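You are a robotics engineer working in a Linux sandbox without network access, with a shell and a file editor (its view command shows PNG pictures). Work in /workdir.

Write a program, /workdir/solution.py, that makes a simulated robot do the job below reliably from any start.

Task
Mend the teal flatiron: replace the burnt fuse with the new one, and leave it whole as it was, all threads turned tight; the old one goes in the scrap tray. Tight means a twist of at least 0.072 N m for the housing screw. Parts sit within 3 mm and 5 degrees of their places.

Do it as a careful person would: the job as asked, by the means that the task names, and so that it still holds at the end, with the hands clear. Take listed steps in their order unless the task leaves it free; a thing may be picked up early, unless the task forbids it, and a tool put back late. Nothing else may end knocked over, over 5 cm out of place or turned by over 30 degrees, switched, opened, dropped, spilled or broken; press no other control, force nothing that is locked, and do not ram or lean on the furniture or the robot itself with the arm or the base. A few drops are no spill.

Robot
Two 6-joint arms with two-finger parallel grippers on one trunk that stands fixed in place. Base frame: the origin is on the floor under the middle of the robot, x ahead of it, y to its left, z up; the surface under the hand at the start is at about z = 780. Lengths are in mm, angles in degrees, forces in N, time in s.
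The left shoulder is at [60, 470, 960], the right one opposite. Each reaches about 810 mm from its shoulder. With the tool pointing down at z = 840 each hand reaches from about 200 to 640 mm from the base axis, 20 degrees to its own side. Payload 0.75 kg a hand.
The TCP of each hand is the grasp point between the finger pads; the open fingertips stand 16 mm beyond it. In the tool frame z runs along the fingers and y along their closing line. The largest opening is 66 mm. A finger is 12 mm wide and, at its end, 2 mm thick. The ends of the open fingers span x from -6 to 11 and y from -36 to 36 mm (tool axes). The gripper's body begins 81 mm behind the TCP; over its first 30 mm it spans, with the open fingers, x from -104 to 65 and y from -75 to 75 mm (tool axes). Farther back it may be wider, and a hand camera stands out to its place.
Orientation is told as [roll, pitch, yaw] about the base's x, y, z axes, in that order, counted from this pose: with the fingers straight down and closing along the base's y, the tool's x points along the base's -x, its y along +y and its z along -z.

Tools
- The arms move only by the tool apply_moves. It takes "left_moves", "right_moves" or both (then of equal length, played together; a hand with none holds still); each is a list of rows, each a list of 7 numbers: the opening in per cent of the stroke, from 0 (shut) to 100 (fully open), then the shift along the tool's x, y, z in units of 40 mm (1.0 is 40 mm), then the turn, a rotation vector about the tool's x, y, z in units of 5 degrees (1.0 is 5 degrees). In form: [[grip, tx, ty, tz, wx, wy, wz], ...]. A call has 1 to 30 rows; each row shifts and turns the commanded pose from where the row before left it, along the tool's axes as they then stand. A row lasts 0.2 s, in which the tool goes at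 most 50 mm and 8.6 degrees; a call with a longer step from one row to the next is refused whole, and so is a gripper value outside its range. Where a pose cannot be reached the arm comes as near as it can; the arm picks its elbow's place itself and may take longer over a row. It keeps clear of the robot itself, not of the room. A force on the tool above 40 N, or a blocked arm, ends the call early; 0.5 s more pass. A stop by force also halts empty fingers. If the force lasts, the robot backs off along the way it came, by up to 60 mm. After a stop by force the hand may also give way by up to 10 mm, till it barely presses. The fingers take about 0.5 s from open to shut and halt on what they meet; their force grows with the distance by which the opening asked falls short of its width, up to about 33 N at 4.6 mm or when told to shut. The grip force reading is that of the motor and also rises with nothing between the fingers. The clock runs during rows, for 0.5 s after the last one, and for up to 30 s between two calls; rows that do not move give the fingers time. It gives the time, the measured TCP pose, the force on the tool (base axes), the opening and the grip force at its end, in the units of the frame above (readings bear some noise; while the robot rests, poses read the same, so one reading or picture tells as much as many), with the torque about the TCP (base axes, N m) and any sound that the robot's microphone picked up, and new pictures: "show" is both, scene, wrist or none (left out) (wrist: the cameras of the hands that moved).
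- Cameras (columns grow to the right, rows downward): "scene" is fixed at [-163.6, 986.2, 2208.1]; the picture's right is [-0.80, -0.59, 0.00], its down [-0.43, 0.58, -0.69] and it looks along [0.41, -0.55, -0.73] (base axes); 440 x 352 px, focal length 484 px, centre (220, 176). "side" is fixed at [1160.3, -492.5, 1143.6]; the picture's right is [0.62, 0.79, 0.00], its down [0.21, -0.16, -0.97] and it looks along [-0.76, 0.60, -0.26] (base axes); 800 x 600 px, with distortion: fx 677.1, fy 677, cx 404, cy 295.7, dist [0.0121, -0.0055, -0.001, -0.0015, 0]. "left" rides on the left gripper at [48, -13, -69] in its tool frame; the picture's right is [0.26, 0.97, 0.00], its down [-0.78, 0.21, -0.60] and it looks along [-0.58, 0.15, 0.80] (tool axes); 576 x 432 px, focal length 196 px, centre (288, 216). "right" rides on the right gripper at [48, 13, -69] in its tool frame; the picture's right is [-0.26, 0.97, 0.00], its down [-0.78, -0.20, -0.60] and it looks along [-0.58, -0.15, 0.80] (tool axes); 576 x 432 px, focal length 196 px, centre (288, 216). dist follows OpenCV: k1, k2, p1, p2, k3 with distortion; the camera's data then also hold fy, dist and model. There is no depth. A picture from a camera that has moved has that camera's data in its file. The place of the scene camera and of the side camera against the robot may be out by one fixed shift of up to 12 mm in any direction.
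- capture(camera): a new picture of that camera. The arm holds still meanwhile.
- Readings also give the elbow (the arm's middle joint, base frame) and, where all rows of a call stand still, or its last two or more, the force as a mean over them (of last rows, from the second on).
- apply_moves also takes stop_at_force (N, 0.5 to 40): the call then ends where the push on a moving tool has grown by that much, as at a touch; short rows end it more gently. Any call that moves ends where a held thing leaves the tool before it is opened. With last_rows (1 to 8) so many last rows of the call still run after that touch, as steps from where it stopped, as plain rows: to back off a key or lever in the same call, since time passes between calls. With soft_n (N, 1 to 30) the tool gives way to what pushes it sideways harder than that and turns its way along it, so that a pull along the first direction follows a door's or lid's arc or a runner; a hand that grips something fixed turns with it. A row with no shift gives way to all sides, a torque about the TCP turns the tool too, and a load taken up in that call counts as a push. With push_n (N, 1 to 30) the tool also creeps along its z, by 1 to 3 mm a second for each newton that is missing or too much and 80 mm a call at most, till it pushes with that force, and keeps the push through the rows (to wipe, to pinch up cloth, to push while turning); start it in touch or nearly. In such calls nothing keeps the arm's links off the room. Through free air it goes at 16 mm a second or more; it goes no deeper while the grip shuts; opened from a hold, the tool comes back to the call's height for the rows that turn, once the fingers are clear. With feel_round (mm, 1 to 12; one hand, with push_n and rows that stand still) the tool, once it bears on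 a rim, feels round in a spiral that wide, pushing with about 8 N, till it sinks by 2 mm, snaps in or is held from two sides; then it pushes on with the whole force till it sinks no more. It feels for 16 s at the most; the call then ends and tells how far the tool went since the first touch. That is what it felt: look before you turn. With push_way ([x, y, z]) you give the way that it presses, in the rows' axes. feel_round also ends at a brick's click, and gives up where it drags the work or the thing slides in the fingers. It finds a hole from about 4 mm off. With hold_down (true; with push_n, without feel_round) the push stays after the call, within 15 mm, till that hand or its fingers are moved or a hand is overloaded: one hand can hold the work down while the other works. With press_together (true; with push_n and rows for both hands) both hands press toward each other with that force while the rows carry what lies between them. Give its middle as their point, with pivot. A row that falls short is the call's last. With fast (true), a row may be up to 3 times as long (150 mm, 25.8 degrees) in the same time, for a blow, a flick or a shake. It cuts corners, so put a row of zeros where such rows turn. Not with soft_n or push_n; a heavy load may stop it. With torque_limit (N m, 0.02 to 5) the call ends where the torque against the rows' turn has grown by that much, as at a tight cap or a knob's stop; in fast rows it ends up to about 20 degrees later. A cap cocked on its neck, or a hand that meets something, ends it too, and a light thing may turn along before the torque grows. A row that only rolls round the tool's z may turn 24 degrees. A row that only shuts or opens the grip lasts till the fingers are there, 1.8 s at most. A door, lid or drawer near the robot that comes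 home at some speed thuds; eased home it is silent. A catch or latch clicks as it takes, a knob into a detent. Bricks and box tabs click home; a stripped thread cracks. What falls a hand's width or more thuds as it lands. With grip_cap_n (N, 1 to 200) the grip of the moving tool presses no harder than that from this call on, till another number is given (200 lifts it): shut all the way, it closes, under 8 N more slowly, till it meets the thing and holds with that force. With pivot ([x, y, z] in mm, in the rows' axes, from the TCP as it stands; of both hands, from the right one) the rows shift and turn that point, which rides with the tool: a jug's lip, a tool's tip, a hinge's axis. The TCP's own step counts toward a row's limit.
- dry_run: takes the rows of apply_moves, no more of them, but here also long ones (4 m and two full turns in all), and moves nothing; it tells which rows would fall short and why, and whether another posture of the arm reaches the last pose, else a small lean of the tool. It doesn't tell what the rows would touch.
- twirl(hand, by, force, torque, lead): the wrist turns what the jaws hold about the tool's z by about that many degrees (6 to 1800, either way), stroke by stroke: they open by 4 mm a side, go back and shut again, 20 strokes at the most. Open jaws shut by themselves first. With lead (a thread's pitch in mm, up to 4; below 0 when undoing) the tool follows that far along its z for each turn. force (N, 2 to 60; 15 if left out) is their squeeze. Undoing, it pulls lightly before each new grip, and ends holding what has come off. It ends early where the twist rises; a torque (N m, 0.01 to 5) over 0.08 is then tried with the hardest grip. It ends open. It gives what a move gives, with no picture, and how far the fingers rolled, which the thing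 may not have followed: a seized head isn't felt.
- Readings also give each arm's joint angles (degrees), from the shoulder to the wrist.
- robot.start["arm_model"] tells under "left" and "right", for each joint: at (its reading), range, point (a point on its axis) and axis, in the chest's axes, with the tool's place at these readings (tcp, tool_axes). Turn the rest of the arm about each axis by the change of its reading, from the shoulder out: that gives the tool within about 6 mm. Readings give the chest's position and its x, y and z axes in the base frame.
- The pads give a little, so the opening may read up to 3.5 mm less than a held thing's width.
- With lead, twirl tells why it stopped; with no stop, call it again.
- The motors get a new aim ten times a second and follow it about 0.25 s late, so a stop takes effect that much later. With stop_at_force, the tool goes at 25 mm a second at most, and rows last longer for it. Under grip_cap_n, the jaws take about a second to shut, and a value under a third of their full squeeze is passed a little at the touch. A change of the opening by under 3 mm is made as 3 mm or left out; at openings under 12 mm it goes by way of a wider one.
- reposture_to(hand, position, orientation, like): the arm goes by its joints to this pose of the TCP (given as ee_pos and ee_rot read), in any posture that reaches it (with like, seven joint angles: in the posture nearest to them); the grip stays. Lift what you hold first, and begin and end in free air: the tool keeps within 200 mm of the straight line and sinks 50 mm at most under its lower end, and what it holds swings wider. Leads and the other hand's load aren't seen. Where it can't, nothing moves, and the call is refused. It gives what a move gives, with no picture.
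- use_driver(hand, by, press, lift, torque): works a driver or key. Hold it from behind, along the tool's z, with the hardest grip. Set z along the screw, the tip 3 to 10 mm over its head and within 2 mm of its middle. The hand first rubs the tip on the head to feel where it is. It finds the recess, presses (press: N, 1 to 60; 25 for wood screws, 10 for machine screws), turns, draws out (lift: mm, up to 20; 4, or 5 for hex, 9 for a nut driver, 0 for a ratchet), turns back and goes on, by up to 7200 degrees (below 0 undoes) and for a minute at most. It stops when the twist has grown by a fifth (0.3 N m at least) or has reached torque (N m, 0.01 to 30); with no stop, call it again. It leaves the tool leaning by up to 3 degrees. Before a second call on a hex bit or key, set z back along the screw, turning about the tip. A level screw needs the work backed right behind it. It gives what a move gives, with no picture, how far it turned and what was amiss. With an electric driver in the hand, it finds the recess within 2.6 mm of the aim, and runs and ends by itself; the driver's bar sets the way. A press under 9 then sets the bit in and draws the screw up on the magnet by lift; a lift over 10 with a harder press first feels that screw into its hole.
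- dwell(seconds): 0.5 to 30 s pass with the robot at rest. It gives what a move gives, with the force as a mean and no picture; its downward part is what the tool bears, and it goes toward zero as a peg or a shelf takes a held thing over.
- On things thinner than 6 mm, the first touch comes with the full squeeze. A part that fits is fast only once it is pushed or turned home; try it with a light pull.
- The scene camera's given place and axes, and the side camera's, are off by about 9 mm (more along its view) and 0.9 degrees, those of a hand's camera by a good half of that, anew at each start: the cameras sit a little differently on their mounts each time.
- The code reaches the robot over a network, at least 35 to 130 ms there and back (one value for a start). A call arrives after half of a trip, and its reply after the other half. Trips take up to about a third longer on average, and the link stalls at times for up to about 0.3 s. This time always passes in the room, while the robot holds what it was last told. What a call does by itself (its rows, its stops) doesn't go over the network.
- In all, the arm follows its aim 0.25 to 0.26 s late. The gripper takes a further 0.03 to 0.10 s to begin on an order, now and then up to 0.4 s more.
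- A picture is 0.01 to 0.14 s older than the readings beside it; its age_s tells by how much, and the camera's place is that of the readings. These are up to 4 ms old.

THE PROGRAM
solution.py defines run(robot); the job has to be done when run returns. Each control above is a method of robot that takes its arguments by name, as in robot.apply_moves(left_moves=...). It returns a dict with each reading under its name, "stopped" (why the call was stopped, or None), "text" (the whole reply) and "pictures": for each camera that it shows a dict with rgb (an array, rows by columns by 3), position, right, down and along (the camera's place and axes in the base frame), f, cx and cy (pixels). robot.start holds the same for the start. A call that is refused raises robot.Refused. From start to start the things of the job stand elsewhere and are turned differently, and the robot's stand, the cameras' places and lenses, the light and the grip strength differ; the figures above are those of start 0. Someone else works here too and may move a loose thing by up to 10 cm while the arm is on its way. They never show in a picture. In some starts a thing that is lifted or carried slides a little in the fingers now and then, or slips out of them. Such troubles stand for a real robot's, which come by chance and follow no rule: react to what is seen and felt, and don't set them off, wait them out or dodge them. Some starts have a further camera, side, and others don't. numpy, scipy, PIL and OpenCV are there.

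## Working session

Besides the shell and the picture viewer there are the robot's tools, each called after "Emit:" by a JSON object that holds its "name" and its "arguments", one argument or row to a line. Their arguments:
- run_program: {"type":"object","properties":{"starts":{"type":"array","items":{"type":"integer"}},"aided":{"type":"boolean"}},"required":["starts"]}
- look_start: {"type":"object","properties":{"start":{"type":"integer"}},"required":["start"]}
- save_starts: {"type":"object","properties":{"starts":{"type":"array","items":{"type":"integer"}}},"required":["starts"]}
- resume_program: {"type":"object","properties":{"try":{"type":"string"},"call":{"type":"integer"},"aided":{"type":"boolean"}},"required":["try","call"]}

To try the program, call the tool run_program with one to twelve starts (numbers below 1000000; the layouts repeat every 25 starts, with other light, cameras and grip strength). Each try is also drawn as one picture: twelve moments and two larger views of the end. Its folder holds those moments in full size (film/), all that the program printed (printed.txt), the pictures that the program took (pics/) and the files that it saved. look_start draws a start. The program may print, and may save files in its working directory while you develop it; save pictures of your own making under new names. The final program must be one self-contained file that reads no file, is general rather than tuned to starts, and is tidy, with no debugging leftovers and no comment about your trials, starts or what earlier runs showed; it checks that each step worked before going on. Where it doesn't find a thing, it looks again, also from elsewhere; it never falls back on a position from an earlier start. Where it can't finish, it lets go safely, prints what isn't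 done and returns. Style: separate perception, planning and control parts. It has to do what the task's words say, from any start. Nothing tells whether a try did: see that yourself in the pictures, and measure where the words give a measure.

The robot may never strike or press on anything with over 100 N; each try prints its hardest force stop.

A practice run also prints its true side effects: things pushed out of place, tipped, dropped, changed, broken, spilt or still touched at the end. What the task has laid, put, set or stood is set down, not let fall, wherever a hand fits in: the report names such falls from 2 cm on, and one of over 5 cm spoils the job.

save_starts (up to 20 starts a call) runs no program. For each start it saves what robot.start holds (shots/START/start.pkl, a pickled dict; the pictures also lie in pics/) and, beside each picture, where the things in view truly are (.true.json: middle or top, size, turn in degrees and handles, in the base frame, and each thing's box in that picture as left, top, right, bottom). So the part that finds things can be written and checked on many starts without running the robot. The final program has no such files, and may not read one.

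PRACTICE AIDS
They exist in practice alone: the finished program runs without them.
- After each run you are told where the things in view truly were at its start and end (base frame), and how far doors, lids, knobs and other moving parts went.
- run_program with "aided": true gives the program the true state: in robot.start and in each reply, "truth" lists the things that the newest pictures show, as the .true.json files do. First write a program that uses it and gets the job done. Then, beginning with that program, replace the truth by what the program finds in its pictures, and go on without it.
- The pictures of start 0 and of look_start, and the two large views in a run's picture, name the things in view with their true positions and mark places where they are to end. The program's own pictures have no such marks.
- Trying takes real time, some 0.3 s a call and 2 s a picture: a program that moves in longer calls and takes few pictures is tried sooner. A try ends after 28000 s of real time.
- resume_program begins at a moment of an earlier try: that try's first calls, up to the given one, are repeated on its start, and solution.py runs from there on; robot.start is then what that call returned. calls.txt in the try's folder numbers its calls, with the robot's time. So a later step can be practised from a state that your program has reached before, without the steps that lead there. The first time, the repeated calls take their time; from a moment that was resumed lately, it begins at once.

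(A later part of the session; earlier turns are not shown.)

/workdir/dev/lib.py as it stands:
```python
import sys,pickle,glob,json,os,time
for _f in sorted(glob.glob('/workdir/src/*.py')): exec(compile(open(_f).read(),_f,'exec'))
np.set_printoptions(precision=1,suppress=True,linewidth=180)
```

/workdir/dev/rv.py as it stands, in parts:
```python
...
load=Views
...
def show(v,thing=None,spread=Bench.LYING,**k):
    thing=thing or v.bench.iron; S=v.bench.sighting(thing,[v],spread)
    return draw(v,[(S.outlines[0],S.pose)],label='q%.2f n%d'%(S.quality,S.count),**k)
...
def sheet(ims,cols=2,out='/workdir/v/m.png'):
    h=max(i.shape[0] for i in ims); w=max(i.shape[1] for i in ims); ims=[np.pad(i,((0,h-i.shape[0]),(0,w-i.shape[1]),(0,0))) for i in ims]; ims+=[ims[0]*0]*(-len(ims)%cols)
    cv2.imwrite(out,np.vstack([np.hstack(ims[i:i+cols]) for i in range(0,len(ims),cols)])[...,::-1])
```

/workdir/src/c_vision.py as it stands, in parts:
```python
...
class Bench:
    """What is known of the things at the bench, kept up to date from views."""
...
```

```bash
cd /workdir && sed -n 465,510p runs/057_start116/log.txt | cut -c1-260; echo; sed -n 757,775p runs/057_start117/log.txt | cut -c1-260; echo; sed -n 774,797p runs/057_start122/log.txt | cut -c1-260
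```

```text
 903.4  482  head [ 1.4 -0.1] in tool [ 1.3 -0.2 10.9]
 903.4  482   <sink [0.26,True] [418.7 -42.  866.8] e[0.8 1.  0.3 0.2 0.  0.5] F[-0.7  0.1  4.4] tz 0.028 gap 13.7 
 903.4  482  <ready [418.7 -42.  866.8] e[0.8 1.  0.3 0.2 0.  0.5] F[-0.7  0.1  4.4] tz 0.028 gap 13.7 
 910.3  483  <strokes [3,-45.00,13.50] [418.1 -42.8 866.7]  F[-0.6 -0.4  5.8] tz 0.072 gap 7.9 
 911.2  484  <grip [13.50,1] [418.7 -43.2 867. ]  F[-1.8 -0.4  4.1] tz 0.019 gap 13.7 
 911.2  485  VIEW 66 right screw [407, -26, 855] y38.0 t0| screw [407, 163, 855] y100.0 t0
 911.2  485  sight iron q0.64 n79 d [-1.3 -0.   0.1  0.3  0.3  0. ] sd [0.2 0.3 0.3 0.1 0.2 0.3]
 911.2  485  head [ 1.1 -0.1] in tool [ 2.2  0.1 11.3]
 914.9  488  <settle [418.  -43.8 872.4] e[ 0.2 -0.6 -0.1  0.2  0.3  0.2] F[ 2.6  2.1 -1. ] tz -0.014 gap 13.7 
 916.2  489  <grip [0,3] [417.7 -43.4 872.7]  F[ 2.9  3.3 -0.6] tz -0.065 gap 7.6 
 917.2  490  <grip [13.50] [419.1 -42.4 873. ]  F[ 4.   4.3 -0.8] tz 0.049 gap 13.7 
 917.2  490 <stands_out (5.5,) True turned 7.23 
 918.5  491 <back_off [418.5 -43.9 895.8]  F[-0.7 -0.8 -2.9] tz -0.027 gap 13.7 
 918.5  491 == take the housing off wall 1866
 918.5  491 <parking move(grip(left lean 0 w 29.5 hd -0) -> [370.7 343.6 758.9] y-91.3 t0.0) 
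 925.6  493 <travel right [ 309.8 -495.5 1081.3] e[-0.2 -2.   1.3 -0.1 -0.  -0.2] F[ 0.4  0.7 -0.1] tz -0.040 gap 13.7 
 930.0  495 <travel left [ 371.5  344.4 1074.7] e[ 0.8  0.7  1.1 -0.  -0.5  0.2] F[-1.1 -0.6 -0.2] tz -0.020 gap 65.5 
 930.0  496 VIEW 67 left screw [407, -26, 855] y29.0 t0| screw [407, 163, 855] y101.0 t0
 930.0  496 <parking move(grip(left lean 0 w 29.5 hd -0) -> [531.9 400.2 758.9] y178.7 t0.0) (cpu 1.5)
 930.0  496  >pick housing grip(left lean 0 w 29.5 hd -0)
 930.0  496   >close_on iron grip(left lean 0 w 29.5 hd -0)
 937.6  498     <travel left [419.5  51.1 953.5] e[-1.6  1.9 -3.1  0.4  0.2  0. ] F[ 1.5 -2.5  0.9] tz -0.010 gap 45.7 
 937.6  499     VIEW 68 left 
 937.6  499     sight iron q0.86 n207 d [-1.   1.4  0.1 -0.1  0.1  0.6] sd [0.3 0.1 0.3 0.1 0.2 0.2]
 937.6  499    <locate iron [420.2  63.5 855.3] [420.2  71.2 788.5] y88.7 t0.2 
 939.8  502    VIEW 69 left 
 939.8  502    sight iron q0.85 n150 d [ 0.  -0.1  0.4  0.1  0.   0.1] sd [0.4 0.1 0.3 0.2 0.2 0.2]
 939.8  502    <settle [419.8  51.  927.3] e[-0.2  0.2 -2.5 -0.3  0.  -0.1] F[ 0.7 -0.4  1.9] tz 0.019 gap 45.7 
 943.9  506    <sink [-0.41,False] [419.2  50.  911.4] e[-0.8 -0.8 -0.4  0.7  0.5  0. ] F[-3.5  3.9 -0.3] tz 0.030 gap 45.7 
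 947.7  510    <settle [420.1  50.  910.5] e[ 0.1 -0.8 -1.3  0.   0.   0. ] F[ 4.5 -6.3  0.8] tz -0.020 gap 45.7 
 949.2  511    <grip [0,3] [420.5  50.5 910.1]  F[ 2.8 -3.6  0.2] tz -0.020 gap 28.1 
 949.2  511   >draw_out housing grip(left lean 0 w 29.5 hd -0)
 951.3  513     VIEW 70 left housing [406, 85, 886] y90.0 t2| screw [406, -23, 859] y29.0 t1| screw [405, 166, 865] y101.0 t2| needle [405, 139, 855] y106.0 t1| soleplate [406, 70, 824] y90.0 t1
 951.3  513     sight housing q0.89 n127 d [-0.6  0.7  2.6  1.1  0.4 -0. ] sd [0.4 0.2 0.2 0.2 0.3 0.2]
 951.3  513    <weigh_up [ 0.1 -0.3 -2.1 -0.4  1.1  0. ] F[-1.2  0.2 -8. ] 
 954.0  514 <pick [417.2  50.4 954. ]  F[ -1.4   1.2 -11.6] tz 0.009 gap 28.1 
 954.0  514 >set_down [531.9 400.2 758.9] y178.7 t0.0
 958.2  515   TEXT stops so far: 1
 958.2  515   TEXT stopped in row 9 (left hand): the arm was blocked; the commanded pose is now the measured one
 958.2  515   !! [] stopped in row 9 (left hand): the arm was blocked; the commanded pose is now the measured one F [-2.2  1.2 -8.6]
 959.0  516   TEXT stops so far: 1
 959.0  516   resync left lead was [0. 0. 0. 0. 0. 0.] moved [-0.1  0.1 -2.5  0.2  0.3 -0. ] 
 959.0  516   ** Mishap stopped in row 9 (left hand): the arm was blocked; the commanded pose is now the measured one
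 960.1  517  TEXT stops so far: 1
 960.1  517 <back_off [455.1 112.9 987.5]  F[ -6.7   6.7 -12.3] tz -0.046 gap 28.1 
 960.1  517 >set_down [517.1 180.5 758.9] y118.7 t0.0

1434.8  743 == put the burnt fuse in the scrap tray wall 2795
1442.1  745 <travel left [ 309.5  493.5 1080.1] e[-0.5  0.   0.1  0.   0.1  0.1] F[ 0.4  0.2 -0.9] tz 0.010 gap 42.3 
1447.6  747 <travel right [ 486.5 -198.8 1029.3] e[ 0.1 -2.1 -1.2 -0.1 -0.1 -0.3] F[2.3 1.1 1.3] tz -0.006 gap 65.8 
1447.6  748 VIEW 104 right 
1447.6  748 sight tray q0.86 n98 d [ 2.2 -0.7 -0.  -0.   0.   0. ] sd [0.4 0.4 0.7 0.3 0.3 0.6]
1447.6  748 >bring burnt fuse [[ 480.1 -127.6  779.2] y149.2 t0.0,[ 470.2 -162.9  779.2] y179.2 t0.0,[ 479.1 -198.4  779.2] y-150.8 t0.0,[ 504.7 -224.7  779.2] y-120.8 t0.0..] [[ 0.  0. 50.]]
1447.6  748  <carry [move(grip(right lean 26 w 35.0 hd 180) -> [ 575.5 -225.7  779.2] y-60.8 t0.0),True] 
1447.6  748   >pick burnt fuse grip(right lean 26 w 35.0 hd 180)
1447.6  748    >close_on iron grip(right lean 26 w 35.0 hd 180)
1453.4  750      <travel right [456.2  54.6 864.9] e[ 1.1 -0.7 -1.7 -0.4 -0.1 -0.1] F[3.8 3.9 1.3] tz -0.006 gap 47.9 
1453.4  751      VIEW 105 right 
1453.4  751      sight iron q0.57 n435 d [-0.1 -1.   0.2  0.1  0.1  0.1] sd [0.1 0.2 0.2 0.2 0.1 0.1]
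1453.4  751     <locate iron [457.2 116.3 817.4] [457.  130.9 788.3] y90.2 t0.1 
1456.0  754     VIEW 106 right 
1456.0  754     sight iron q0.48 n406 d [ 0.1 -0.5  0.2  0.1  0.2  0. ] sd [0.1 0.2 0.2 0.1 0.1 0.1]
1457.7  755     <back_off [459.6  57.2 865.8]  F[-0.2 -0.3 -1.8] tz 0.010 gap 47.9 
1457.7  755     ** Mishap the iron is not where it was
1457.7  755 == put the burnt fuse in the scrap tray wall 2807
1463.2  757 <travel right [ 488.7 -196.6 1030.3] e[ 0.2  0.6  0.1 -0.2 -0.2  0.1] F[3.6 1.8 0.7] tz -0.072 gap 65.8 

1591.7  825 == put the burnt fuse in the scrap tray wall 3093
1598.5  827 <travel left [ 307.9  494.  1081.3] e[-2.1  0.5  1.3  0.1 -0.3 -0.2] F[1.2 0.8 0.9] tz -0.010 gap 42.5 
1604.2  829 <travel right [ 511.8 -178.8 1030. ] e[-2.7 -0.3 -0.8 -0.3 -0.  -0. ] F[-0.6 -0.1 -2.4] tz 0.014 gap 65.9 
1604.2  830 VIEW 106 right 
1604.2  830 sight tray q0.87 n97 d [ 0.2  0.6 -0.   0.   0.   0. ] sd [0.5 0.4 0.7 0.3 0.3 0.6]
1604.2  830 >bring burnt fuse [[567.2 -73.6 778.4] y89.8 t0.0,[531.8 -82.9 778.4] y119.8 t0.0,[ 505.8 -108.7  778.4] y149.8 t0.0,[ 496.2 -144.1  778.4] y179.8 t0.0..] [[ 0.  0. 50.]]
1604.2  830  <carry [move(grip(left lean 32 w 35.0 hd -0) -> [480.9  23.5 774.4] y149.7 t0.0),False] (cpu 9.0)
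1604.2  830   >pick burnt fuse grip(left lean 32 w 35.0 hd -0)
1604.2  830    >close_on iron grip(left lean 32 w 35.0 hd -0)
1619.3  832      <travel right [ 309.6 -494.1 1078.9] e[-0.4 -0.6 -1.1  0.1  0.3  0.2] F[ 0.2 -0.6 -0.1] tz 0.000 gap 65.9 
1626.0  834      <travel left [503.2 113.6 862.2] e[-0.7  1.  -3.1  0.4 -0.3 -0.2] F[ 2.8 -0.9 -0.1] tz 0.031 gap 48.4 
1626.0  835      VIEW 107 left 
1626.0  835      sight iron q0.66 n293 d [-0.3 -1.2 -0.1  0.3  0.2  0.1] sd [0.4 0.3 0.3 0.2 0.2 0.2]
1626.0  835     <locate iron [503.4 163.6 816.4] [503.2 178.4 787.3] y90.4 t0.4 
1628.7  838     VIEW 108 left 
1628.7  838     sight iron q0.58 n277 d [-0.1  1.  -0.3 -0.1  0.2  0. ] sd [0.5 0.3 0.2 0.2 0.2 0.2]
1628.7  838     <settle [503.2 112.3 837.2] e[-0.5 -0.1 -1.2  0.4 -0.1 -0. ] F[0.  0.3 1.4] tz 0.023 gap 48.4 
1631.9  841     <sink [-1.90,False] [503.5 113.  818.6] e[-0.1  0.6 -1.9  0.8  0.2  0. ] F[-3.2  2.2  1.5] tz 0.047 gap 48.4 
1632.9  842     <settle [503.5 112.1 819.7] e[-0.2 -0.3 -0.7  0.5 -0.  -0.3] F[ 4.5 -2.4 -2.6] tz 0.035 gap 48.4 
1634.3  843     <grip [0,3] [503.4 112.1 820. ]  F[ 4.6 -3.2 -0.3] tz 0.088 gap 40.6 
1635.6  844     <grip [48] [503.5 112.1 820.9]  F[ 4.  -2.4 -2.3] tz 0.044 gap 47.6 
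1637.2  845     <back_off [504.3 112.7 866.9]  F[ 0.8  0.1 -2.2] tz 0.029 gap 47.6 
1637.2  845     ** Mishap the fingers did not get hold
1637.2  845 == put the burnt fuse in the scrap tray wall 3125
```

```bash
cd /workdir && cat dev/turns.py; python3 dev/turns.py 057_start116 057_start117 057_start122; cat dev/sl.sh
```

```text
"""true screw angle over a run: turns.py run"""
import sys,pickle,glob,re,numpy as np
for run in sys.argv[1:]:
    d='/workdir/runs/'+run; D=pickle.load(open(d+'/views.pkl','rb'))[1]; L=open(d+'/log.txt').read().splitlines()
    fing={}; acc={'rear':0,'nose':0}; end=None
    for l in L:
        m=re.search(r'>stand_over (\w+)',l)
        if m: end=m.group(1)
        m=re.search(r'<strokes \[(\d+),([-\d.]+),',l)
        if m: acc[end]-=int(m.group(1))*float(m.group(2))
        m=re.search(r'VIEW (\d+)',l)
        if m: fing[int(m.group(1))]=dict(acc)
    for end,sgn in(('rear',-1),('nose',1)):
        tot=0; last=0; lf=0; out=[]
        for k,v in enumerate(D):
            sp=[t for t in v['truth'] if t['name']=='black skirt' or t['name']=='grey soleplate']
            if sp: ref=sp[0]
            for t in v['truth']:
                if t['name']=='housing screw' and (t['centre'][1]-ref['centre'][1])*sgn>0 and k in fing:
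                    a=t['yaw']-ref['yaw']; e=(fing[k][end]-lf)*.8; step=e+(a-last-e+180)%360-180
                    if abs(step)>3 or e: out.append('%d:%.0f/%.0f z%d'%(k,tot+step,fing[k][end],t['centre'][2]))
                    tot+=step; last=a; lf=fing[k][end]
        print(run,end,' '.join(out))
057_start116 rear 47:54/72 z850 48:108/144 z851 49:211/279 z851 50:321/414 z851 51:763/954 z852 52:877/1089 z852 53:977/1224 z852 54:1073/1359 z853 55:1147/1494 z853 56:1248/1629 z853 57:1367/1764 z853 58:1466/1899 z854 59:1537/2034 z854 60:1636/2169 z854 61:1745/2304 z854 62:1849/2439 z854 63:1961/2574 z855 64:2135/2844 z855 65:2472/3384 z855 66:2468/3519 z855 67:2459/3519 z855 71:2463/3519 z856
057_start116 nose 34:58/72 z850 35:116/144 z851 36:601/684 z852 37:710/819 z852 38:831/954 z852 39:946/1089 z852 40:1390/1629 z853 41:1861/2169 z854 42:2319/2709 z855 43:2890/3249 z855 44:3250/3519 z855
057_start117 rear 54:54/72 z850 55:110/144 z851 56:570/672 z852 57:774/936 z852 58:992/1200 z853 59:1107/1332 z853 60:1198/1464 z853 61:1298/1596 z853 62:1399/1728 z853 63:1470/1860 z854 64:1536/1992 z854 65:1610/2124 z854 66:1691/2256 z854 67:1794/2388 z854 68:1893/2520 z855 69:1958/2652 z855 70:2063/2784 z855 71:2164/2916 z855 72:2595/3312 z855 73:2699/3576 z855 74:2826/3576 z855 76:2910/3648 z855 77:2969/3720 z855 78:3341/3990 z855 79:3317/4125 z855 80:3255/4260 z855 81:3559/4530 z855 82:3908/4800 z855 83:4179/5340 z855 84:4499/5880 z855 85:4859/6420 z855 86:5219/6960 z855 87:5219/7095 z855
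057_start117 nose 33:58/72 z850 34:117/144 z851 35:104/279 z851 36:562/819 z852 37:1004/1359 z853 38:1447/1899 z854 39:1561/2034 z854 40:1673/2169 z854 41:1790/2304 z854 42:1906/2439 z855 43:2015/2574 z855 44:2131/2709 z855 45:2239/2844 z855 46:2362/2979 z855 47:2469/3114 z855 48:2590/3249 z855 49:2721/3384 z855 50:2930/3519 z855 51:2978/3654 z855 52:3000/3654 z855 74:3013/3654 z855 81:3024/3654 z855 92:3146/3654 z865 92:3115/3654 z864 93:3146/3654 z823 93:3114/3654 z822 94:3146/3654 z823 94:3114/3654 z822 95:3146/3654 z823 95:3114/3654 z822 96:3146/3654 z823 96:3114/3654 z822 97:3146/3654 z823 97:3114/3654 z822 98:3146/3654 z823 98:3114/3654 z822 99:3146/3654 z823 99:3114/3654 z822 100:3146/3654 z823 100:3114/3654 z822 101:3146/3654 z823 101:3114/3654 z822 102:3236/3654 z823 102:3204/3654 z822 103:3236/3654 z823 103:3204/3654 z822
057_start122 rear 60:6/72 z850 61:48/216 z850 62:183/542 z851 63:223/624 z851 64:285/787 z851 65:439/950 z851 66:476/1032 z851 67:526/1114 z851 68:571/1195 z852 69:607/1277 z852 70:650/1358 z852 71:774/1603 z852 72:952/1930 z852 73:1049/2093 z853 74:1245/2419 z853 75:1448/2746 z854 76:1652/3072 z854 77:1839/3398 z854 78:2032/3725 z855 79:2123/3888 z855 80:2468/4214 z855 81:2753/4378 z855 82:2810/4459 z855 83:3157/4704 z855 84:3380/5030 z855 85:3688/5275 z855 86:3925/5602 z855 104:4054/5602 z821
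057_start122 nose 33:58/72 z850 34:119/144 z851 35:229/279 z851 36:284/414 z851 37:533/684 z851 38:599/819 z852 39:707/954 z852 40:814/1089 z852 41:979/1224 z852 42:1095/1359 z853 43:1210/1494 z853 44:1332/1629 z853 45:1445/1764 z853 46:1890/2304 z854 47:2003/2439 z855 48:2113/2574 z855 49:2228/2709 z855 50:2352/2844 z855 51:2602/3114 z855 52:2712/3249 z855 53:2826/3384 z855 54:2950/3519 z855 55:3070/3654 z855 56:3191/3789 z855 57:3309/3924 z855 58:3304/3924 z855 69:3296/3924 z855 80:3296/3924 z855 85:3302/3924 z855 91:3383/3924 z866 91:3484/3924 z866 92:3383/3924 z821 92:3484/3924 z821 93:3383/3924 z821 93:3484/3924 z821 94:3383/3924 z821 94:3484/3924 z821 95:3383/3924 z821 95:3484/3924 z821 96:3383/3924 z821 96:3484/3924 z821 97:3383/3924 z821 97:3484/3924 z821 104:3593/3924 z821
#!/bin/bash
# compact screw log: sl.sh run from-pattern
awk "/$2/{f=1} f" /workdir/runs/$1/log.txt | grep -v -e '<settle' -e '<sink' -e '<travel' -e '<grip' -e '<shift' | sed -e 's/\[[0-9. -]*\] e\[/e[/; s/needle[^|]*|//; s/  */ /g; s/ sd .*//; s/<strokes \(\[[^]]*\]\) \[[0-9. -]*\]/S\1/; s/soleplate/sp/; s/ t0\b//g; s/\.0\b//g; s/^ *[0-9.]* //' | cut -c1-${3:-110}
```

```bash
cd /workdir && cat > /tmp/a.py <<'E'
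exec(open('/workdir/dev/rv.py').read())
V=load('057_start117'); W=load('057_start122')
sheet([show(V[106],spread=Bench.CLOSE,s=1.7,r=1.2),show(W[108],spread=Bench.CLOSE,s=1.7,r=1.2)],2)
E
python3 /tmp/a.py; for s in 100 101 103 104 105 108 110 112 116 117 122; do echo $s $(grep -A12 'draw_out housing' runs/057_start$s/log.txt | grep -e '<weigh_up' -e '<pick' | head -2 | sed 's/.*F\[/F[/; s/tz.*//'); done
```

```text
100 F[ 0.2 0.4 -5.4] F[-5.7 6.5 -4.4]
101 F[-0.4 1.4 -3.7] F[-6.4 8.1 -4.8]
103 F[-3.7 2.2 -9.8] F[-1.5 1.6 -4.4]
104 F[-2.6 3.1 -9.4] F[-1.6 2.3 -5.4]
105
108 F[-0.6 0.8 -4.8] F[-7.9 5.2 -5.4]
110 F[ 0.6 0.3 -5.2] F[-2.8 5. -4.1]
112 F[-0.7 0.5 -5.4] F[-0.1 0.4 -4.3]
116 F[-1.2 0.2 -8. ] F[ -1.4 1.2 -11.6]
117 F[ 0.2 0.2 -4. ] F[ 4.2 -3.3 -2.4]
122 F[ 0.5 0.8 -6.1] F[ 0.8 0.4 -5.2]
```

View /workdir/v/m.png

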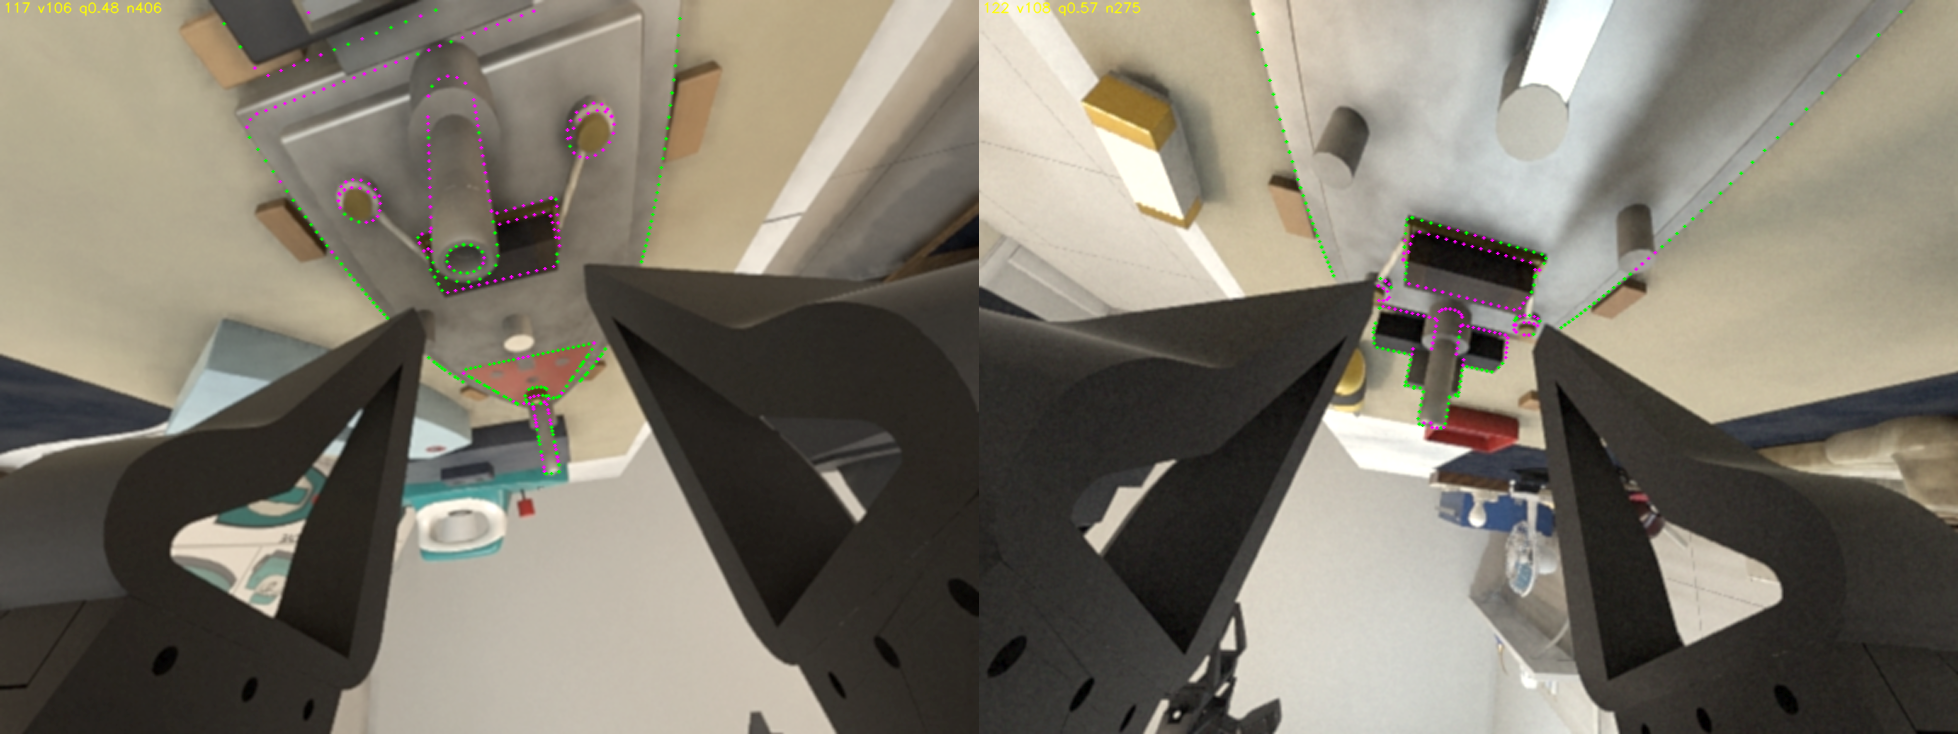

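```bash
cd /workdir && python3 dev/turns.py 057_start103 057_start104 | cut -c1-900; grep -n -e '==' -e '\*\*' runs/057_start103/log.txt runs/057_start104/log.txt | cut -c14-150 | head -50; grep -A3 'draw_out housing' runs/057_start103/log.txt runs/057_start104/log.txt | grep VIEW | cut -c1-250
```

```text
057_start103 rear 73:57/72 z850 74:104/144 z851 75:207/279 z851 76:320/414 z851 77:397/549 z851 78:623/819 z852 79:731/954 z852 80:846/1089 z852 81:943/1224 z852 82:1056/1359 z853 83:1163/1494 z853 84:1281/1629 z853 85:1387/1764 z853 86:1495/1899 z854 87:1574/2034 z854 88:1661/2169 z854 89:1751/2304 z854 90:1867/2439 z854 91:2142/2979 z855 92:2163/3114 z855 93:2166/3249 z855 94:2243/3384 z855 95:2233/3519 z855 96:2223/3519 z855 102:2232/3654 z855 103:2241/3789 z855 104:2230/3924 z855 105:2165/4059 z855 106:2265/4194 z855 107:2279/4329 z855 108:2279/4464 z855 109:2301/4599 z855 110:2313/4599 z855 113:2319/4599 z855
057_start103 nose 39:58/72 z850 40:116/144 z851 41:161/279 z851 42:245/414 z851 44:371/684 z851 45:465/819 z851 46:629/954 z852 47:875/1224 z852 48:985/1359 z852 49:1104/1494 z853 51:1171/1629 z853 53:1292/1764 z853 54:1391/1899 z853 55:1502/2034 z854 56:1615/2169 z854 57:1738/2304 z854 58:1844/2439 z854 59:1963/2574 z855 60:2070/2709 z855 61:2184/2844 z855 62:2171/2979 z855 63:2173/3114 z855 64:2314/3249 z855 65:2299/3384 z855 66:2299/3519 z855 67:2299/3654 z855 68:2659/4194 z855 69:2659/4329 z855 70:3019/4734 z855 71:3031/4734 z855 75:3038/4734 z855 91:3052/4734 z855 110:3045/4734 z855 112:3046/4869 z855 113:3010/5004 z855 114:3110/5139 z855 115:3234/5274 z855 116:3354/5409 z855 117:3471/5544 z855 118:3576/5679 z855 119:3697/5814 z855 120:3814/5949 z855 125:3848/5949 z864 130:3903/5949 z822 131:3848/5949 z823 131:3903/5949 z822 133:3848/5949 z823 134:3903/5949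 z822 136:3848/5949 z823 1
057_start104 rear 68:58/72 z850 69:106/144 z851 70:336/414 z851 71:661/819 z852 72:778/954 z852 73:889/1089 z852 74:966/1224 z852 75:1080/1359 z853 76:1164/1494 z853 77:1281/1629 z853 78:1381/1764 z853 79:1494/1899 z854 80:1605/2034 z854 81:1682/2169 z854 82:1770/2304 z854 83:1867/2439 z854 84:1982/2574 z855 85:2045/2709 z855 86:2155/2844 z855 87:2278/2979 z855 88:2212/3114 z855 89:2319/3249 z855 90:2599/3384 z855 91:2598/3519 z855 92:2599/3654 z855 93:2590/3654 z855 99:2593/3789 z855 100:2593/3924 z855 101:2592/4059 z855 102:2657/4194 z855 103:2761/4329 z855 104:2740/4464 z855 105:2741/4599 z855 106:2804/4734 z855 107:2822/4734 z855 193:2713/4599 z855 194:2229/4059 z854 195:2116/3924 z854 196:2001/3789 z853 197:1886/3654 z853 198:1770/3519 z853 199:1672/3384 z853 200:1549/3249 z852 201:1434/3114 z852 202:1286/2979 z852 203:1181/2844 z851 204:1101/2709 z851 205:951/2574 z851 206:784/2439
057_start104 nose 33:57/72 z850 34:116/144 z851 35:198/279 z851 36:310/414 z851 37:336/549 z851 38:561/684 z852 39:675/819 z852 40:799/954 z852 41:889/1089 z852 42:974/1224 z852 43:1086/1359 z853 44:1196/1494 z853 45:1302/1629 z853 46:1417/1764 z853 47:1531/1899 z854 48:1633/2034 z854 49:1747/2169 z854 50:1864/2304 z854 51:1979/2439 z855 52:2085/2574 z855 53:2203/2709 z855 54:2326/2844 z855 55:2479/2979 z855 56:2585/3114 z855 57:2562/3249 z855 58:2684/3384 z855 59:2809/3519 z855 60:2840/3654 z855 61:2840/3789 z855 62:2840/3924 z855 63:2840/4059 z855 64:2841/4194 z855 65:2883/4329 z855 90:2894/4329 z855 97:2879/4329 z855 99:2818/4329 z855 109:2818/4464 z855 110:2812/4599 z855 111:2819/4734 z855 112:3179/5274 z855 113:3179/5409 z855 114:3179/5544 z855 119:3093/5544 z866 119:3086/5544 z871 120:3093/5544 z820 120:3086/5544 z822 121:3093/5544 z820 121:3086/5544 z822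 122:3093/5544 z820 122:308
t103/log.txt:2:   0.0    0 == find the iron, the new fuse and the scrap tray wall 0
t103/log.txt:121: 193.8   91 == take the heel rest off wall 223
t103/log.txt:163: 271.3  140 == free the needle wall 371
t103/log.txt:186: 324.4  177 == undo the nose screw wall 497
t103/log.txt:304: 515.9  308  ** Mishap the fingers do not get the nose screw
t103/log.txt:305: 515.9  308 == undo the nose screw wall 923
t103/log.txt:475: 826.6  512 == undo the rear screw wall 1606
t103/log.txt:683:1209.3  765 == take the housing off wall 2470
t103/log.txt:710:1257.6  791    ** Caught the housing does not come free
t103/log.txt:711:1257.6  791 == take the housing off wall 2511
t103/log.txt:917:1615.0 1028 == take the tank off wall 3001
t103/log.txt:950:1663.3 1061 == take the skirt off wall 3038
t103/log.txt:961:1694.0 1074 ** Mishap no room for the skirt
t103/log.txt:962:1694.0 1074 == take the skirt off wall 3054
t103/log.txt:972:1722.8 1087 ** Mishap no room for the skirt
t103/log.txt:973:1722.8 1087 == take the skirt off wall 3068
t103/log.txt:983:1751.5 1100 ** Mishap no room for the skirt
t103/log.txt:984:1751.5 1100 == take the skirt off wall 3084
t103/log.txt:994:1780.0 1113 ** Mishap no room for the skirt
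t103/log.txt:995:1780.0 1113 == take the skirt off wall 3099
t103/log.txt:1005:1808.7 1126 ** Mishap no room for the skirt
t103/log.txt:1006:1808.7 1126 ** Stuck no room for the skirt
t103/log.txt:1008:1814.0 1128 == end wall 3115
t104/log.txt:2:   0.0    0 == find the iron, the new fuse and the scrap tray wall 0
t104/log.txt:103: 167.4   75 == take the heel rest off wall 195
t104/log.txt:144: 242.9  124 == free the needle wall 336
t104/log.txt:167: 284.6  153 == undo the nose screw wall 425
t104/log.txt:455: 774.9  493 == undo the rear screw wall 1527
t104/log.txt:686:1185.4  768 == take the housing off wall 2464
t104/log.txt:712:1224.3  795    ** Caught the housing does not come free
t104/log.txt:713:1224.3  795 == take the housing off wall 2494
t104/log.txt:896:1526.0  979 == take the tank off wall 2900
t104/log.txt:930:1571.7 1012 == take the skirt off wall 2933
t104/log.txt:962:1616.3 1041 == put the burnt fuse in the scrap tray wall 2967
t104/log.txt:997:1667.3 1076 == fit the new fuse wall 2999
t104/log.txt:1031:1714.9 1115 == put the skirt on wall 3033
t104/log.txt:1072:1784.0 1171 == put the tank on wall 3083
t104/log.txt:1105:1822.7 1206 == put the housing on wall 3113
t104/log.txt:1137:1868.5 1243 == turn the nose screw tight wall 3157
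t104/log.txt:1395:2330.1 1546  ** Mishap the fingers do not get the nose screw
t104/log.txt:1396:2330.1 1546 == turn the nose screw tight wall 3831
t104/log.txt:1483:2496.6 1649 == turn the rear screw tight wall 4058
t104/log.txt:1726:2970.8 1962  ** Mishap the fingers do not get the rear screw
t104/log.txt:1727:2970.8 1962 == turn the rear screw tight wall 4756
t104/log.txt:1760:3017.7 2001 == end wall 4801
runs/057_start103/log.txt-1249.8  784     VIEW 99 left housing [453, 87, 895] y91.0 t7| screw [455, -17, 859] y152.0 t1| needle [453, 144, 869] y21.0 t4| soleplate [455, 76, 824] y90.0 t1
runs/057_start103/log.txt-1592.5 1013     VIEW 124 left housing [455, 90, 891] y90.0 t1| screw [456, -18, 866] y-111.0 t1| needle [455, 144, 857] y65.0 t1| soleplate [456, 75, 822] y90.0 t0
runs/057_start104/log.txt-1216.4  788     VIEW 96 left housing [403, 37, 891] y90.0 t6| screw [404, -68, 855] y160.0 t0| screw [404, 120, 876] y100.0 t6| needle [404, 93, 864] y-154.0 t3| soleplate [405, 26, 822] y90.0 t0
runs/057_start104/log.txt-1503.6  964     VIEW 118 left housing [405, 41, 891] y91.0 t1| screw [407, -67, 866] y35.0 t1| screw [404, 122, 868] y28.0 t1| needle [404, 95, 858] y-172.0 t1
```

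```bash
cd /workdir && sed -n 440,472p runs/057_start116/log.txt | cut -c1-200; sed -n 190,215p runs/057_start117/log.txt | cut -c1-200
```

```text
 852.3  466   <sink [0.34,True] [419.3 -41.4 866.8] e[ 1.3  1.   0.3 -0.1 -0.  -0.1] F[ 0.5 -1.   4.6] tz 0.010 gap 13.7 
 852.3  466  <ready [419.3 -41.4 866.8] e[ 1.3  1.   0.3 -0.1 -0.  -0.1] F[ 0.5 -1.   4.6] tz 0.010 gap 13.7 
 858.7  467  <strokes [3,-45.00,13.50] [417.1 -38.9 866.7]  F[-1.1  0.3  5.5] tz 0.045 gap 7.9 
 859.6  468  <grip [13.50,1] [417.4 -39.8 866.9]  F[-1.   0.1  5.2] tz 0.013 gap 13.7 
 859.6  469  VIEW 63 right screw [407, -26, 855] y-108.0 t0| screw [406, 163, 855] y101.0 t0| needle [406, 136, 843] y103.0 t0| soleplate [407, 68, 822] y90.0 t0
 859.6  469  sight iron q0.64 n74 d [-0.7 -0.1  0.2  0.2  0.4 -0.1] sd [0.2 0.4 0.3 0.1 0.2 0.3]
 859.6  469  head [ 0.8 -0.4] in tool [-1.2  0.3 10.9]
 861.6  471   <settle [418.3 -42.6 869.4] e[ 0.3  0.4 -1.3  0.  -0.  -0.1] F[ 3.9  3.6 -1.2] tz 0.015 gap 13.7 
 862.6  472   <sink [0.26,True] [418. -44. 867.] e[ 0.  -1.   0.3 -0.2 -0.2  0. ] F[ 0.1 -0.7  6. ] tz -0.011 gap 14.0 
 862.6  472  <ready [418. -44. 867.] e[ 0.  -1.   0.3 -0.2 -0.2  0. ] F[ 0.1 -0.7  6. ] tz -0.011 gap 14.0 
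 869.2  473  <strokes [3,-45.00,13.50] [417.3 -41.8 866.8]  F[0.7 3.  4.8] tz 0.059 gap 7.6 
 875.7  474  <strokes [3,-45.00,13.50] [417.1 -41.1 866.6]  F[-1.1  0.6  3.5] tz 0.028 gap 7.9 
 876.6  475  <grip [13.50,1] [418.1 -41.5 866.8]  F[-0.6  0.8  4.8] tz 0.002 gap 13.7 
 876.6  476  VIEW 64 right screw [406, -26, 855] y65.0 t0| screw [407, 163, 855] y100.0 t0| needle [407, 136, 843] y103.0 t0| heel rest [565, -57, 837] y90.0 t0
 876.6  476  sight iron q0.71 n74 d [-0.8  0.1  0.2  0.4  0.4 -0.5] sd [0.2 0.4 0.3 0.1 0.2 0.3]
 876.6  476  head [ 1.4 -0.1] in tool [ 0.8 -0.1 11.2]
 876.6  476   <sink [0.37,True] [418.1 -41.5 866.8] e[ 0.5  1.4  0.4  0.  -0.   0.5] F[-0.6  0.8  4.8] tz 0.002 gap 13.7 
 876.6  476  <ready [418.1 -41.5 866.8] e[ 0.5  1.4  0.4  0.  -0.   0.5] F[-0.6  0.8  4.8] tz 0.002 gap 13.7 
 883.1  477  <strokes [3,-45.00,13.50] [418.6 -42.8 866.7]  F[-0.2  0.6  3.6] tz 0.034 gap 7.9 
 889.9  478  <strokes [3,-45.00,13.50] [417.8 -41.9 866.5]  F[-1.8  0.9  2.3] tz 0.107 gap 7.9 
 896.1  479  <strokes [3,-45.00,13.50] [418.1 -42.8 866.6]  F[-2.1 -0.7  3.8] tz 0.031 gap 7.6 
 902.2  480  <strokes [3,-45.00,13.50] [418.2 -41.8 866.6]  F[-2.6 -0.3  4.2] tz 0.065 gap 7.6 
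 903.4  481  <grip [13.50,1] [418.7 -42.  866.8]  F[-0.7  0.1  4.4] tz 0.028 gap 13.7 
 903.4  482  VIEW 65 right screw [407, -26, 855] y42.0 t0| screw [407, 163, 855] y101.0 t0| needle [407, 136, 843] y105.0 t0
 903.4  482  sight iron q0.65 n76 d [-0.9 -0.1  0.   0.2  0.4 -0.1] sd [0.2 0.3 0.3 0.1 0.2 0.3]
 903.4  482  head [ 1.4 -0.1] in tool [ 1.3 -0.2 10.9]
 903.4  482   <sink [0.26,True] [418.7 -42.  866.8] e[0.8 1.  0.3 0.2 0.  0.5] F[-0.7  0.1  4.4] tz 0.028 gap 13.7 
 903.4  482  <ready [418.7 -42.  866.8] e[0.8 1.  0.3 0.2 0.  0.5] F[-0.7  0.1  4.4] tz 0.028 gap 13.7 
 910.3  483  <strokes [3,-45.00,13.50] [418.1 -42.8 866.7]  F[-0.6 -0.4  5.8] tz 0.072 gap 7.9 
 911.2  484  <grip [13.50,1] [418.7 -43.2 867. ]  F[-1.8 -0.4  4.1] tz 0.019 gap 13.7 
 911.2  485  VIEW 66 right screw [407, -26, 855] y38.0 t0| screw [407, 163, 855] y100.0 t0
 911.2  485  sight iron q0.64 n79 d [-1.3 -0.   0.1  0.3  0.3  0. ] sd [0.2 0.3 0.3 0.1 0.2 0.3]
 911.2  485  head [ 1.1 -0.1] in tool [ 2.2  0.1 11.3]
 333.6  178  <strokes [3,-24.00,13.50] [460.6 214.5 866.2]  F[0.3 0.2 9.1] tz 0.087 gap 7.7 
 335.4  179  <grip [13.50,1] [461.  214.  866.6]  F[ 1.  -1.1  0.7] tz -0.029 gap 13.6 
 335.4  180  VIEW 34 left screw [458, 214, 851] y-154.0 t0| soleplate [457, 119, 822] y89.0 t0
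 335.4  180  sight iron q0.78 n98 d [ 0.5  0.3  0.3  0.  -0.  -0.1] sd [0.9 0.4 0.7 0.4 0.4 0.4]
 335.4  180  head [-0.1 -0.4] in tool [-2.3  0.4 14.3]
 335.4  180 >turn_screw stance(left nose lean 16 to 0 sw 22.5) 6.95
 341.0  185   <settle [460.4 217.7 870.7] e[ 0.1  0.4 -0.2 -0.2 -0.3  0.2] F[ 3.5 -1.3 -0.8] tz -0.025 gap 13.6 
 344.1  188   <sink [-0.45,True] [461.1 217.  866.4] e[ 0.7 -0.3 -0.5 -0.2 -0.4 -0. ] F[-1.6  1.3  4.6] tz -0.011 gap 14.0 
 344.1  188  <ready [461.1 217.  866.4] e[ 0.7 -0.3 -0.5 -0.2 -0.4 -0. ] F[-1.6  1.3  4.6] tz -0.011 gap 14.0 
 350.8  189  <strokes [3,-45.00,13.50] [459.  211.3 866.6]  F[ 0.2 -3.4  2.9] tz 0.016 gap 0.0 
 352.3  190  <grip [13.50,1] [454.4 208.5 867.1]  F[-5.6  0.9  6.5] tz -0.061 gap 12.9 
 352.3  191  VIEW 35 left screw [454, 27, 850] y89.0 t0| screw [457, 216, 851] y-167.0 t0| needle [457, 188, 843] y176.0 t0| soleplate [456, 120, 822] y89.0 t0
 352.3  191  sight iron q0.69 n94 d [ 0.3  1.6  0.5  0.1 -0.   0. ] sd [1.  0.5 0.7 0.4 0.4 0.4]
 352.3  191  head None in tool None
 358.7  197   <settle [461.3 218.4 872.1] e[ 0.7 -0.4  0.8 -0.1 -0.2  0.1] F[-1.9  2.3  1.3] tz 0.032 gap 14.0 
 362.9  201   <sink [-0.67,True] [461.7 218.1 866.6] e[ 1.1 -0.7 -0.7  0.2  0.3 -0.2] F[-3.2  1.2  3.7] tz 0.041 gap 14.0 
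 362.9  201  <ready [461.7 218.1 866.6] e[ 1.1 -0.7 -0.7  0.2  0.3 -0.2] F[-3.2  1.2  3.7] tz 0.041 gap 14.0 
 369.8  202  <strokes [3,-45.00,13.50] [460.6 218.  866.3]  F[-5.2  0.7  7.5] tz 0.050 gap 7.7 
 377.3  203  <strokes [3,-45.00,13.50] [460.8 217.2 866.4]  F[-3.3 -0.8  8.4] tz 0.039 gap 7.7 
 384.5  204  <strokes [3,-45.00,13.50] [460.7 217.3 866.4]  F[-4.9  0.8  7.1] tz 0.067 gap 7.7 
 391.7  205  <strokes [3,-45.00,13.50] [460.8 217.3 866.3]  F[-2.6  0.5 11.7] tz 0.032 gap 7.7 
 393.9  206  <grip [13.50,1] [459.7 217.2 866.9]  F[-1.5  0.3  1.4] tz 0.010 gap 13.6 
 393.9  207  VIEW 36 left screw [454, 26, 850] y89.0 t0| screw [458, 215, 852] y-69.0 t0| needle [457, 188, 843] y178.0 t0
 393.9  207  sight iron q0.75 n87 d [-0.2  0.   0.3 -0.   0.   0. ] sd [0.9 0.5 0.8 0.4 0.4 0.4]
 393.9  207  head [-0.1 -0.4] in tool [ 0.2 -0.7 14.3]
 395.3  208   <sink [-0.33,True] [460.7 217.8 866.5] e[ 0.5 -0.7 -0.3  0.1  0.7 -0.3] F[-1.2  0.2 10.3] tz 0.031 gap 13.3 
```

```bash
cd /workdir && awk '/VIEW 59 /{f=1} /VIEW 71 /{f=0} f' runs/057_start103/log.txt | grep -e strokes -e VIEW -e head -e '!!' | sed 's/needle.*//' | cut -c1-170; echo; awk '/VIEW 57 /{f=1} /VIEW 66 /{f=0} f' runs/057_start104/log.txt | grep -e strokes -e VIEW -e head -e '!!' | sed 's/needle.*//' | cut -c1-170
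```

```text
 616.9  378  VIEW 59 left screw [454, 171, 855] y-106.0 t0
 616.9  378  head [-1.3 -0.1] in tool [-1.3 -0.8 12.3]
 639.8  396  <strokes [3,-45.00,13.50] [466.1 180.8 868.7]  F[ 4.6 -3.6  1.3] tz 0.059 gap 6.8 
 640.7  398  VIEW 60 left screw [454, 171, 855] y1.0 t0| 
 640.7  398  head [-1.   1.1] in tool [-3.1 -0.1 11.7]
 653.9  406  <strokes [3,-45.00,13.50] [465.2 183.8 867.4]  F[ 0.5 -1.4  7.6] tz 0.044 gap 8.1 
 654.9  408  VIEW 61 left screw [454, 171, 855] y115.0 t0| 
 654.9  408  head [-1.   0.2] in tool [-1.6 -0.5 11.9]
 668.3  416  <strokes [3,-45.00,13.50] [465.7 183.4 867.5]  F[-2.1 -2.3  2.7] tz 0.071 gap 7.8 
 669.5  418  VIEW 62 left screw [456, -19, 850] y91.0 t0| screw [455, 170, 855] y101.0 t0| soleplate [456, 75, 822] y90.0 t0
 669.5  418  head [-1.3 -0.4] in tool [-1.7  0.9 12.3]
 680.0  423  <strokes [3,-45.00,13.50] [464.5 183.3 867.3]  F[-1.9  0.1  4.1] tz -0.013 gap 7.8 
 680.9  425  VIEW 63 left screw [457, -18, 850] y91.0 t0| screw [453, 171, 855] y104.0 t0| 
 680.9  425  head [-1.3  0.2] in tool [-1.  -0.8 11.3]
 693.3  432  <strokes [3,-45.00,13.50] [465.  182.8 867.5]  F[ 2.8 -4.   2. ] tz 0.026 gap 7.8 
 694.6  434  VIEW 64 left screw [456, -18, 850] y91.0 t0| screw [454, 171, 855] y-115.0 t0| soleplate [455, 76, 822] y91.0 t0
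 694.6  434  head [-0.1 -0.4] in tool [-0.8 -1.4 10.3]
 711.0  445  <strokes [3,-45.00,13.50] [466.2 179.4 868.6]  F[ 6.2 -7.   1.6] tz 0.220 gap 4.7 
 711.9  447  VIEW 65 left new fuse [551, 78, 800] y99.0 t0| screw [457, -18, 850] y91.0 t0| screw [453, 171, 855] y-130.0 t0| 
 711.9  447  head [-0.4  0.2] in tool [-2.7  0.7 10.1]
 726.1  456  <strokes [3,-45.00,13.50] [466.  180.6 868.1]  F[ 5.  -5.6  1.4] tz 0.232 gap 6.5 
 727.1  458  VIEW 66 left screw [454, 171, 855] y-130.0 t0| 
 727.1  458  head [-0.4  0.2] in tool [-2.9 -0.   9.6]
 739.6  465  <strokes [3,-45.00,13.50] [465.3 184.1 867.5]  F[-1.4 -0.1  7.6] tz 0.098 gap 7.8 
 740.9  467  VIEW 67 left screw [456, -18, 850] y91.0 t0| 
 740.9  467  head [-0.1 -0.4] in tool [-0.8 -0.1 10.7]
 754.9  476  <strokes [3,-45.00,13.50] [464.4 185.4 867.5]  F[ 2.3 -1.5  4.9] tz 0.122 gap 7.8 
 761.5  477  <strokes [3,-45.00,13.50] [464.1 185.7 867.5]  F[ 0.1 -1.4  3.6] tz 0.087 gap 7.8 
 767.9  478  <strokes [3,-45.00,13.50] [464.2 185.8 867.5]  F[-2.2 -1.2  5.3] tz 0.067 gap 7.8 
 774.3  479  <strokes [3,-45.00,13.50] [464.3 185.3 867.4]  F[ 1.5 -3.7  6. ] tz 0.159 gap 7.8 
 775.2  481  VIEW 68 left new fuse [550, 78, 800] y99.0 t0| screw [456, -17, 850] y92.0 t0| screw [454, 172, 855] y-130.0 t0| 
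 775.2  481  head [ 0.2 -0.4] in tool [ 1.2 -1.   9.8]
 791.6  492  <strokes [3,-45.00,13.50] [465.1 184.3 867.4]  F[-3.5  0.9  7.5] tz -0.001 gap 7.8 
 792.5  494  VIEW 69 left screw [456, -18, 850] y91.0 t0| screw [454, 171, 855] y-130.0 t0
 792.5  494  head [ 0.2 -0.4] in tool [ 0.1 -0.8  9.7]
 806.6  503  <strokes [3,-45.00,13.50] [464.6 185.  867.4]  F[-0.6 -1.8  5.1] tz 0.150 gap 7.8 
 812.5  504  <strokes [3,-45.00,13.50] [464.6 185.1 867.3]  F[ 0.6 -0.9  5.7] tz 0.083 gap 7.8 
 819.0  505  <strokes [3,-45.00,13.50] [464.6 185.2 867.4]  F[-0.7 -1.   4.4] tz 0.094 gap 7.8 
 820.0  507  VIEW 70 left new fuse [551, 78, 800] y99.0 t0| screw [457, -17, 850] y92.0 t0| screw [454, 172, 855] y-130.0 t0
 820.0  507  head [ 0.2 -0.7] in tool [ 1.  -0.1  9.9]

 642.3  397  VIEW 57 left screw [406, -68, 850] y91.0 t0| screw [404, 121, 855] y133.0 t0| 
 642.3  397  head [ 0.2 -0.1] in tool [-0.8  0.2  9.9]
 656.0  405  <strokes [3,-45.00,13.50] [404.  121.8 866.3]  F[-2.6  0.9  7.6] tz 0.049 gap 7.8 
 657.0  407  VIEW 58 left screw [406, -69, 850] y91.0 t0| screw [404, 120, 855] y-105.0 t0| 
 657.0  407  head [-0.4 -0.1] in tool [0.1 0.8 9.8]
 668.3  413  <strokes [3,-45.00,13.50] [403.7 119.5 866.6]  F[ 0.8 -2.9  4.2] tz 0.020 gap 7.6 
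 669.3  415  VIEW 59 left screw [406, -68, 850] y91.0 t0| screw [404, 121, 855] y20.0 t0| 
 669.3  415  head [ 0.2 -0.1] in tool [-1.5 -0.8  8.9]
 688.3  429  <strokes [3,-45.00,13.50] [403.5 120.9 866.2]  F[-1.  -1.2  4.2] tz 0.101 gap 7.8 
 689.6  431  VIEW 60 left screw [404, 121, 855] y51.0 t0| 
 689.6  431  head [ 0.2 -0.1] in tool [-0.2 -1.4  9. ]
 701.5  438  <strokes [3,-45.00,13.50] [404.9 118.2 866.5]  F[ 2.3 -3.2  0.9] tz 0.185 gap 6.7 
 702.5  440  VIEW 61 left screw [407, -68, 850] y91.0 t0| 
 702.5  440  head [ 0.5 -0.1] in tool [-3.  -1.   8.3]
 714.8  447  <strokes [3,-45.00,13.50] [403.6 122.3 866.2]  F[ 1.  -1.5  3.8] tz 0.048 gap 7.8 
 716.1  449  VIEW 62 left screw [406, -68, 850] y91.0 t0| 
 716.1  449  head [ 0.5 -0.1] in tool [ 0.7 -1.   8.9]
 730.4  458  <strokes [3,-45.00,13.50] [404.7 120.6 866.3]  F[-3.2 -0.7  2.2] tz 0.062 gap 7.8 
 731.4  460  VIEW 63 left screw [406, -69, 850] y91.0 t0| screw [405, 120, 855] y51.0 t0| 
 731.4  460  head [ 0.5 -0.4] in tool [-0.2 -1.   9. ]
 746.7  470  <strokes [3,-45.00,13.50] [404.7 120.5 866.1]  F[-0.7 -0.5  8.6] tz 0.090 gap 7.8 
 747.6  472  VIEW 64 left soleplate [406, 24, 822] y90.0 t0
 747.6  472  head [ 0.5 -0.1] in tool [-0.1 -0.6  8.9]
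 764.8  484  <strokes [3,-45.00,13.50] [404.1 120.9 866.4]  F[-2.7  0.8  5.5] tz -0.026 gap 7.8 
 766.1  486  VIEW 65 left screw [404, 120, 855] y94.0 t0| 
 766.1  486  head [0.5 0.2] in tool [ 0.5 -1.8  8.5]
```

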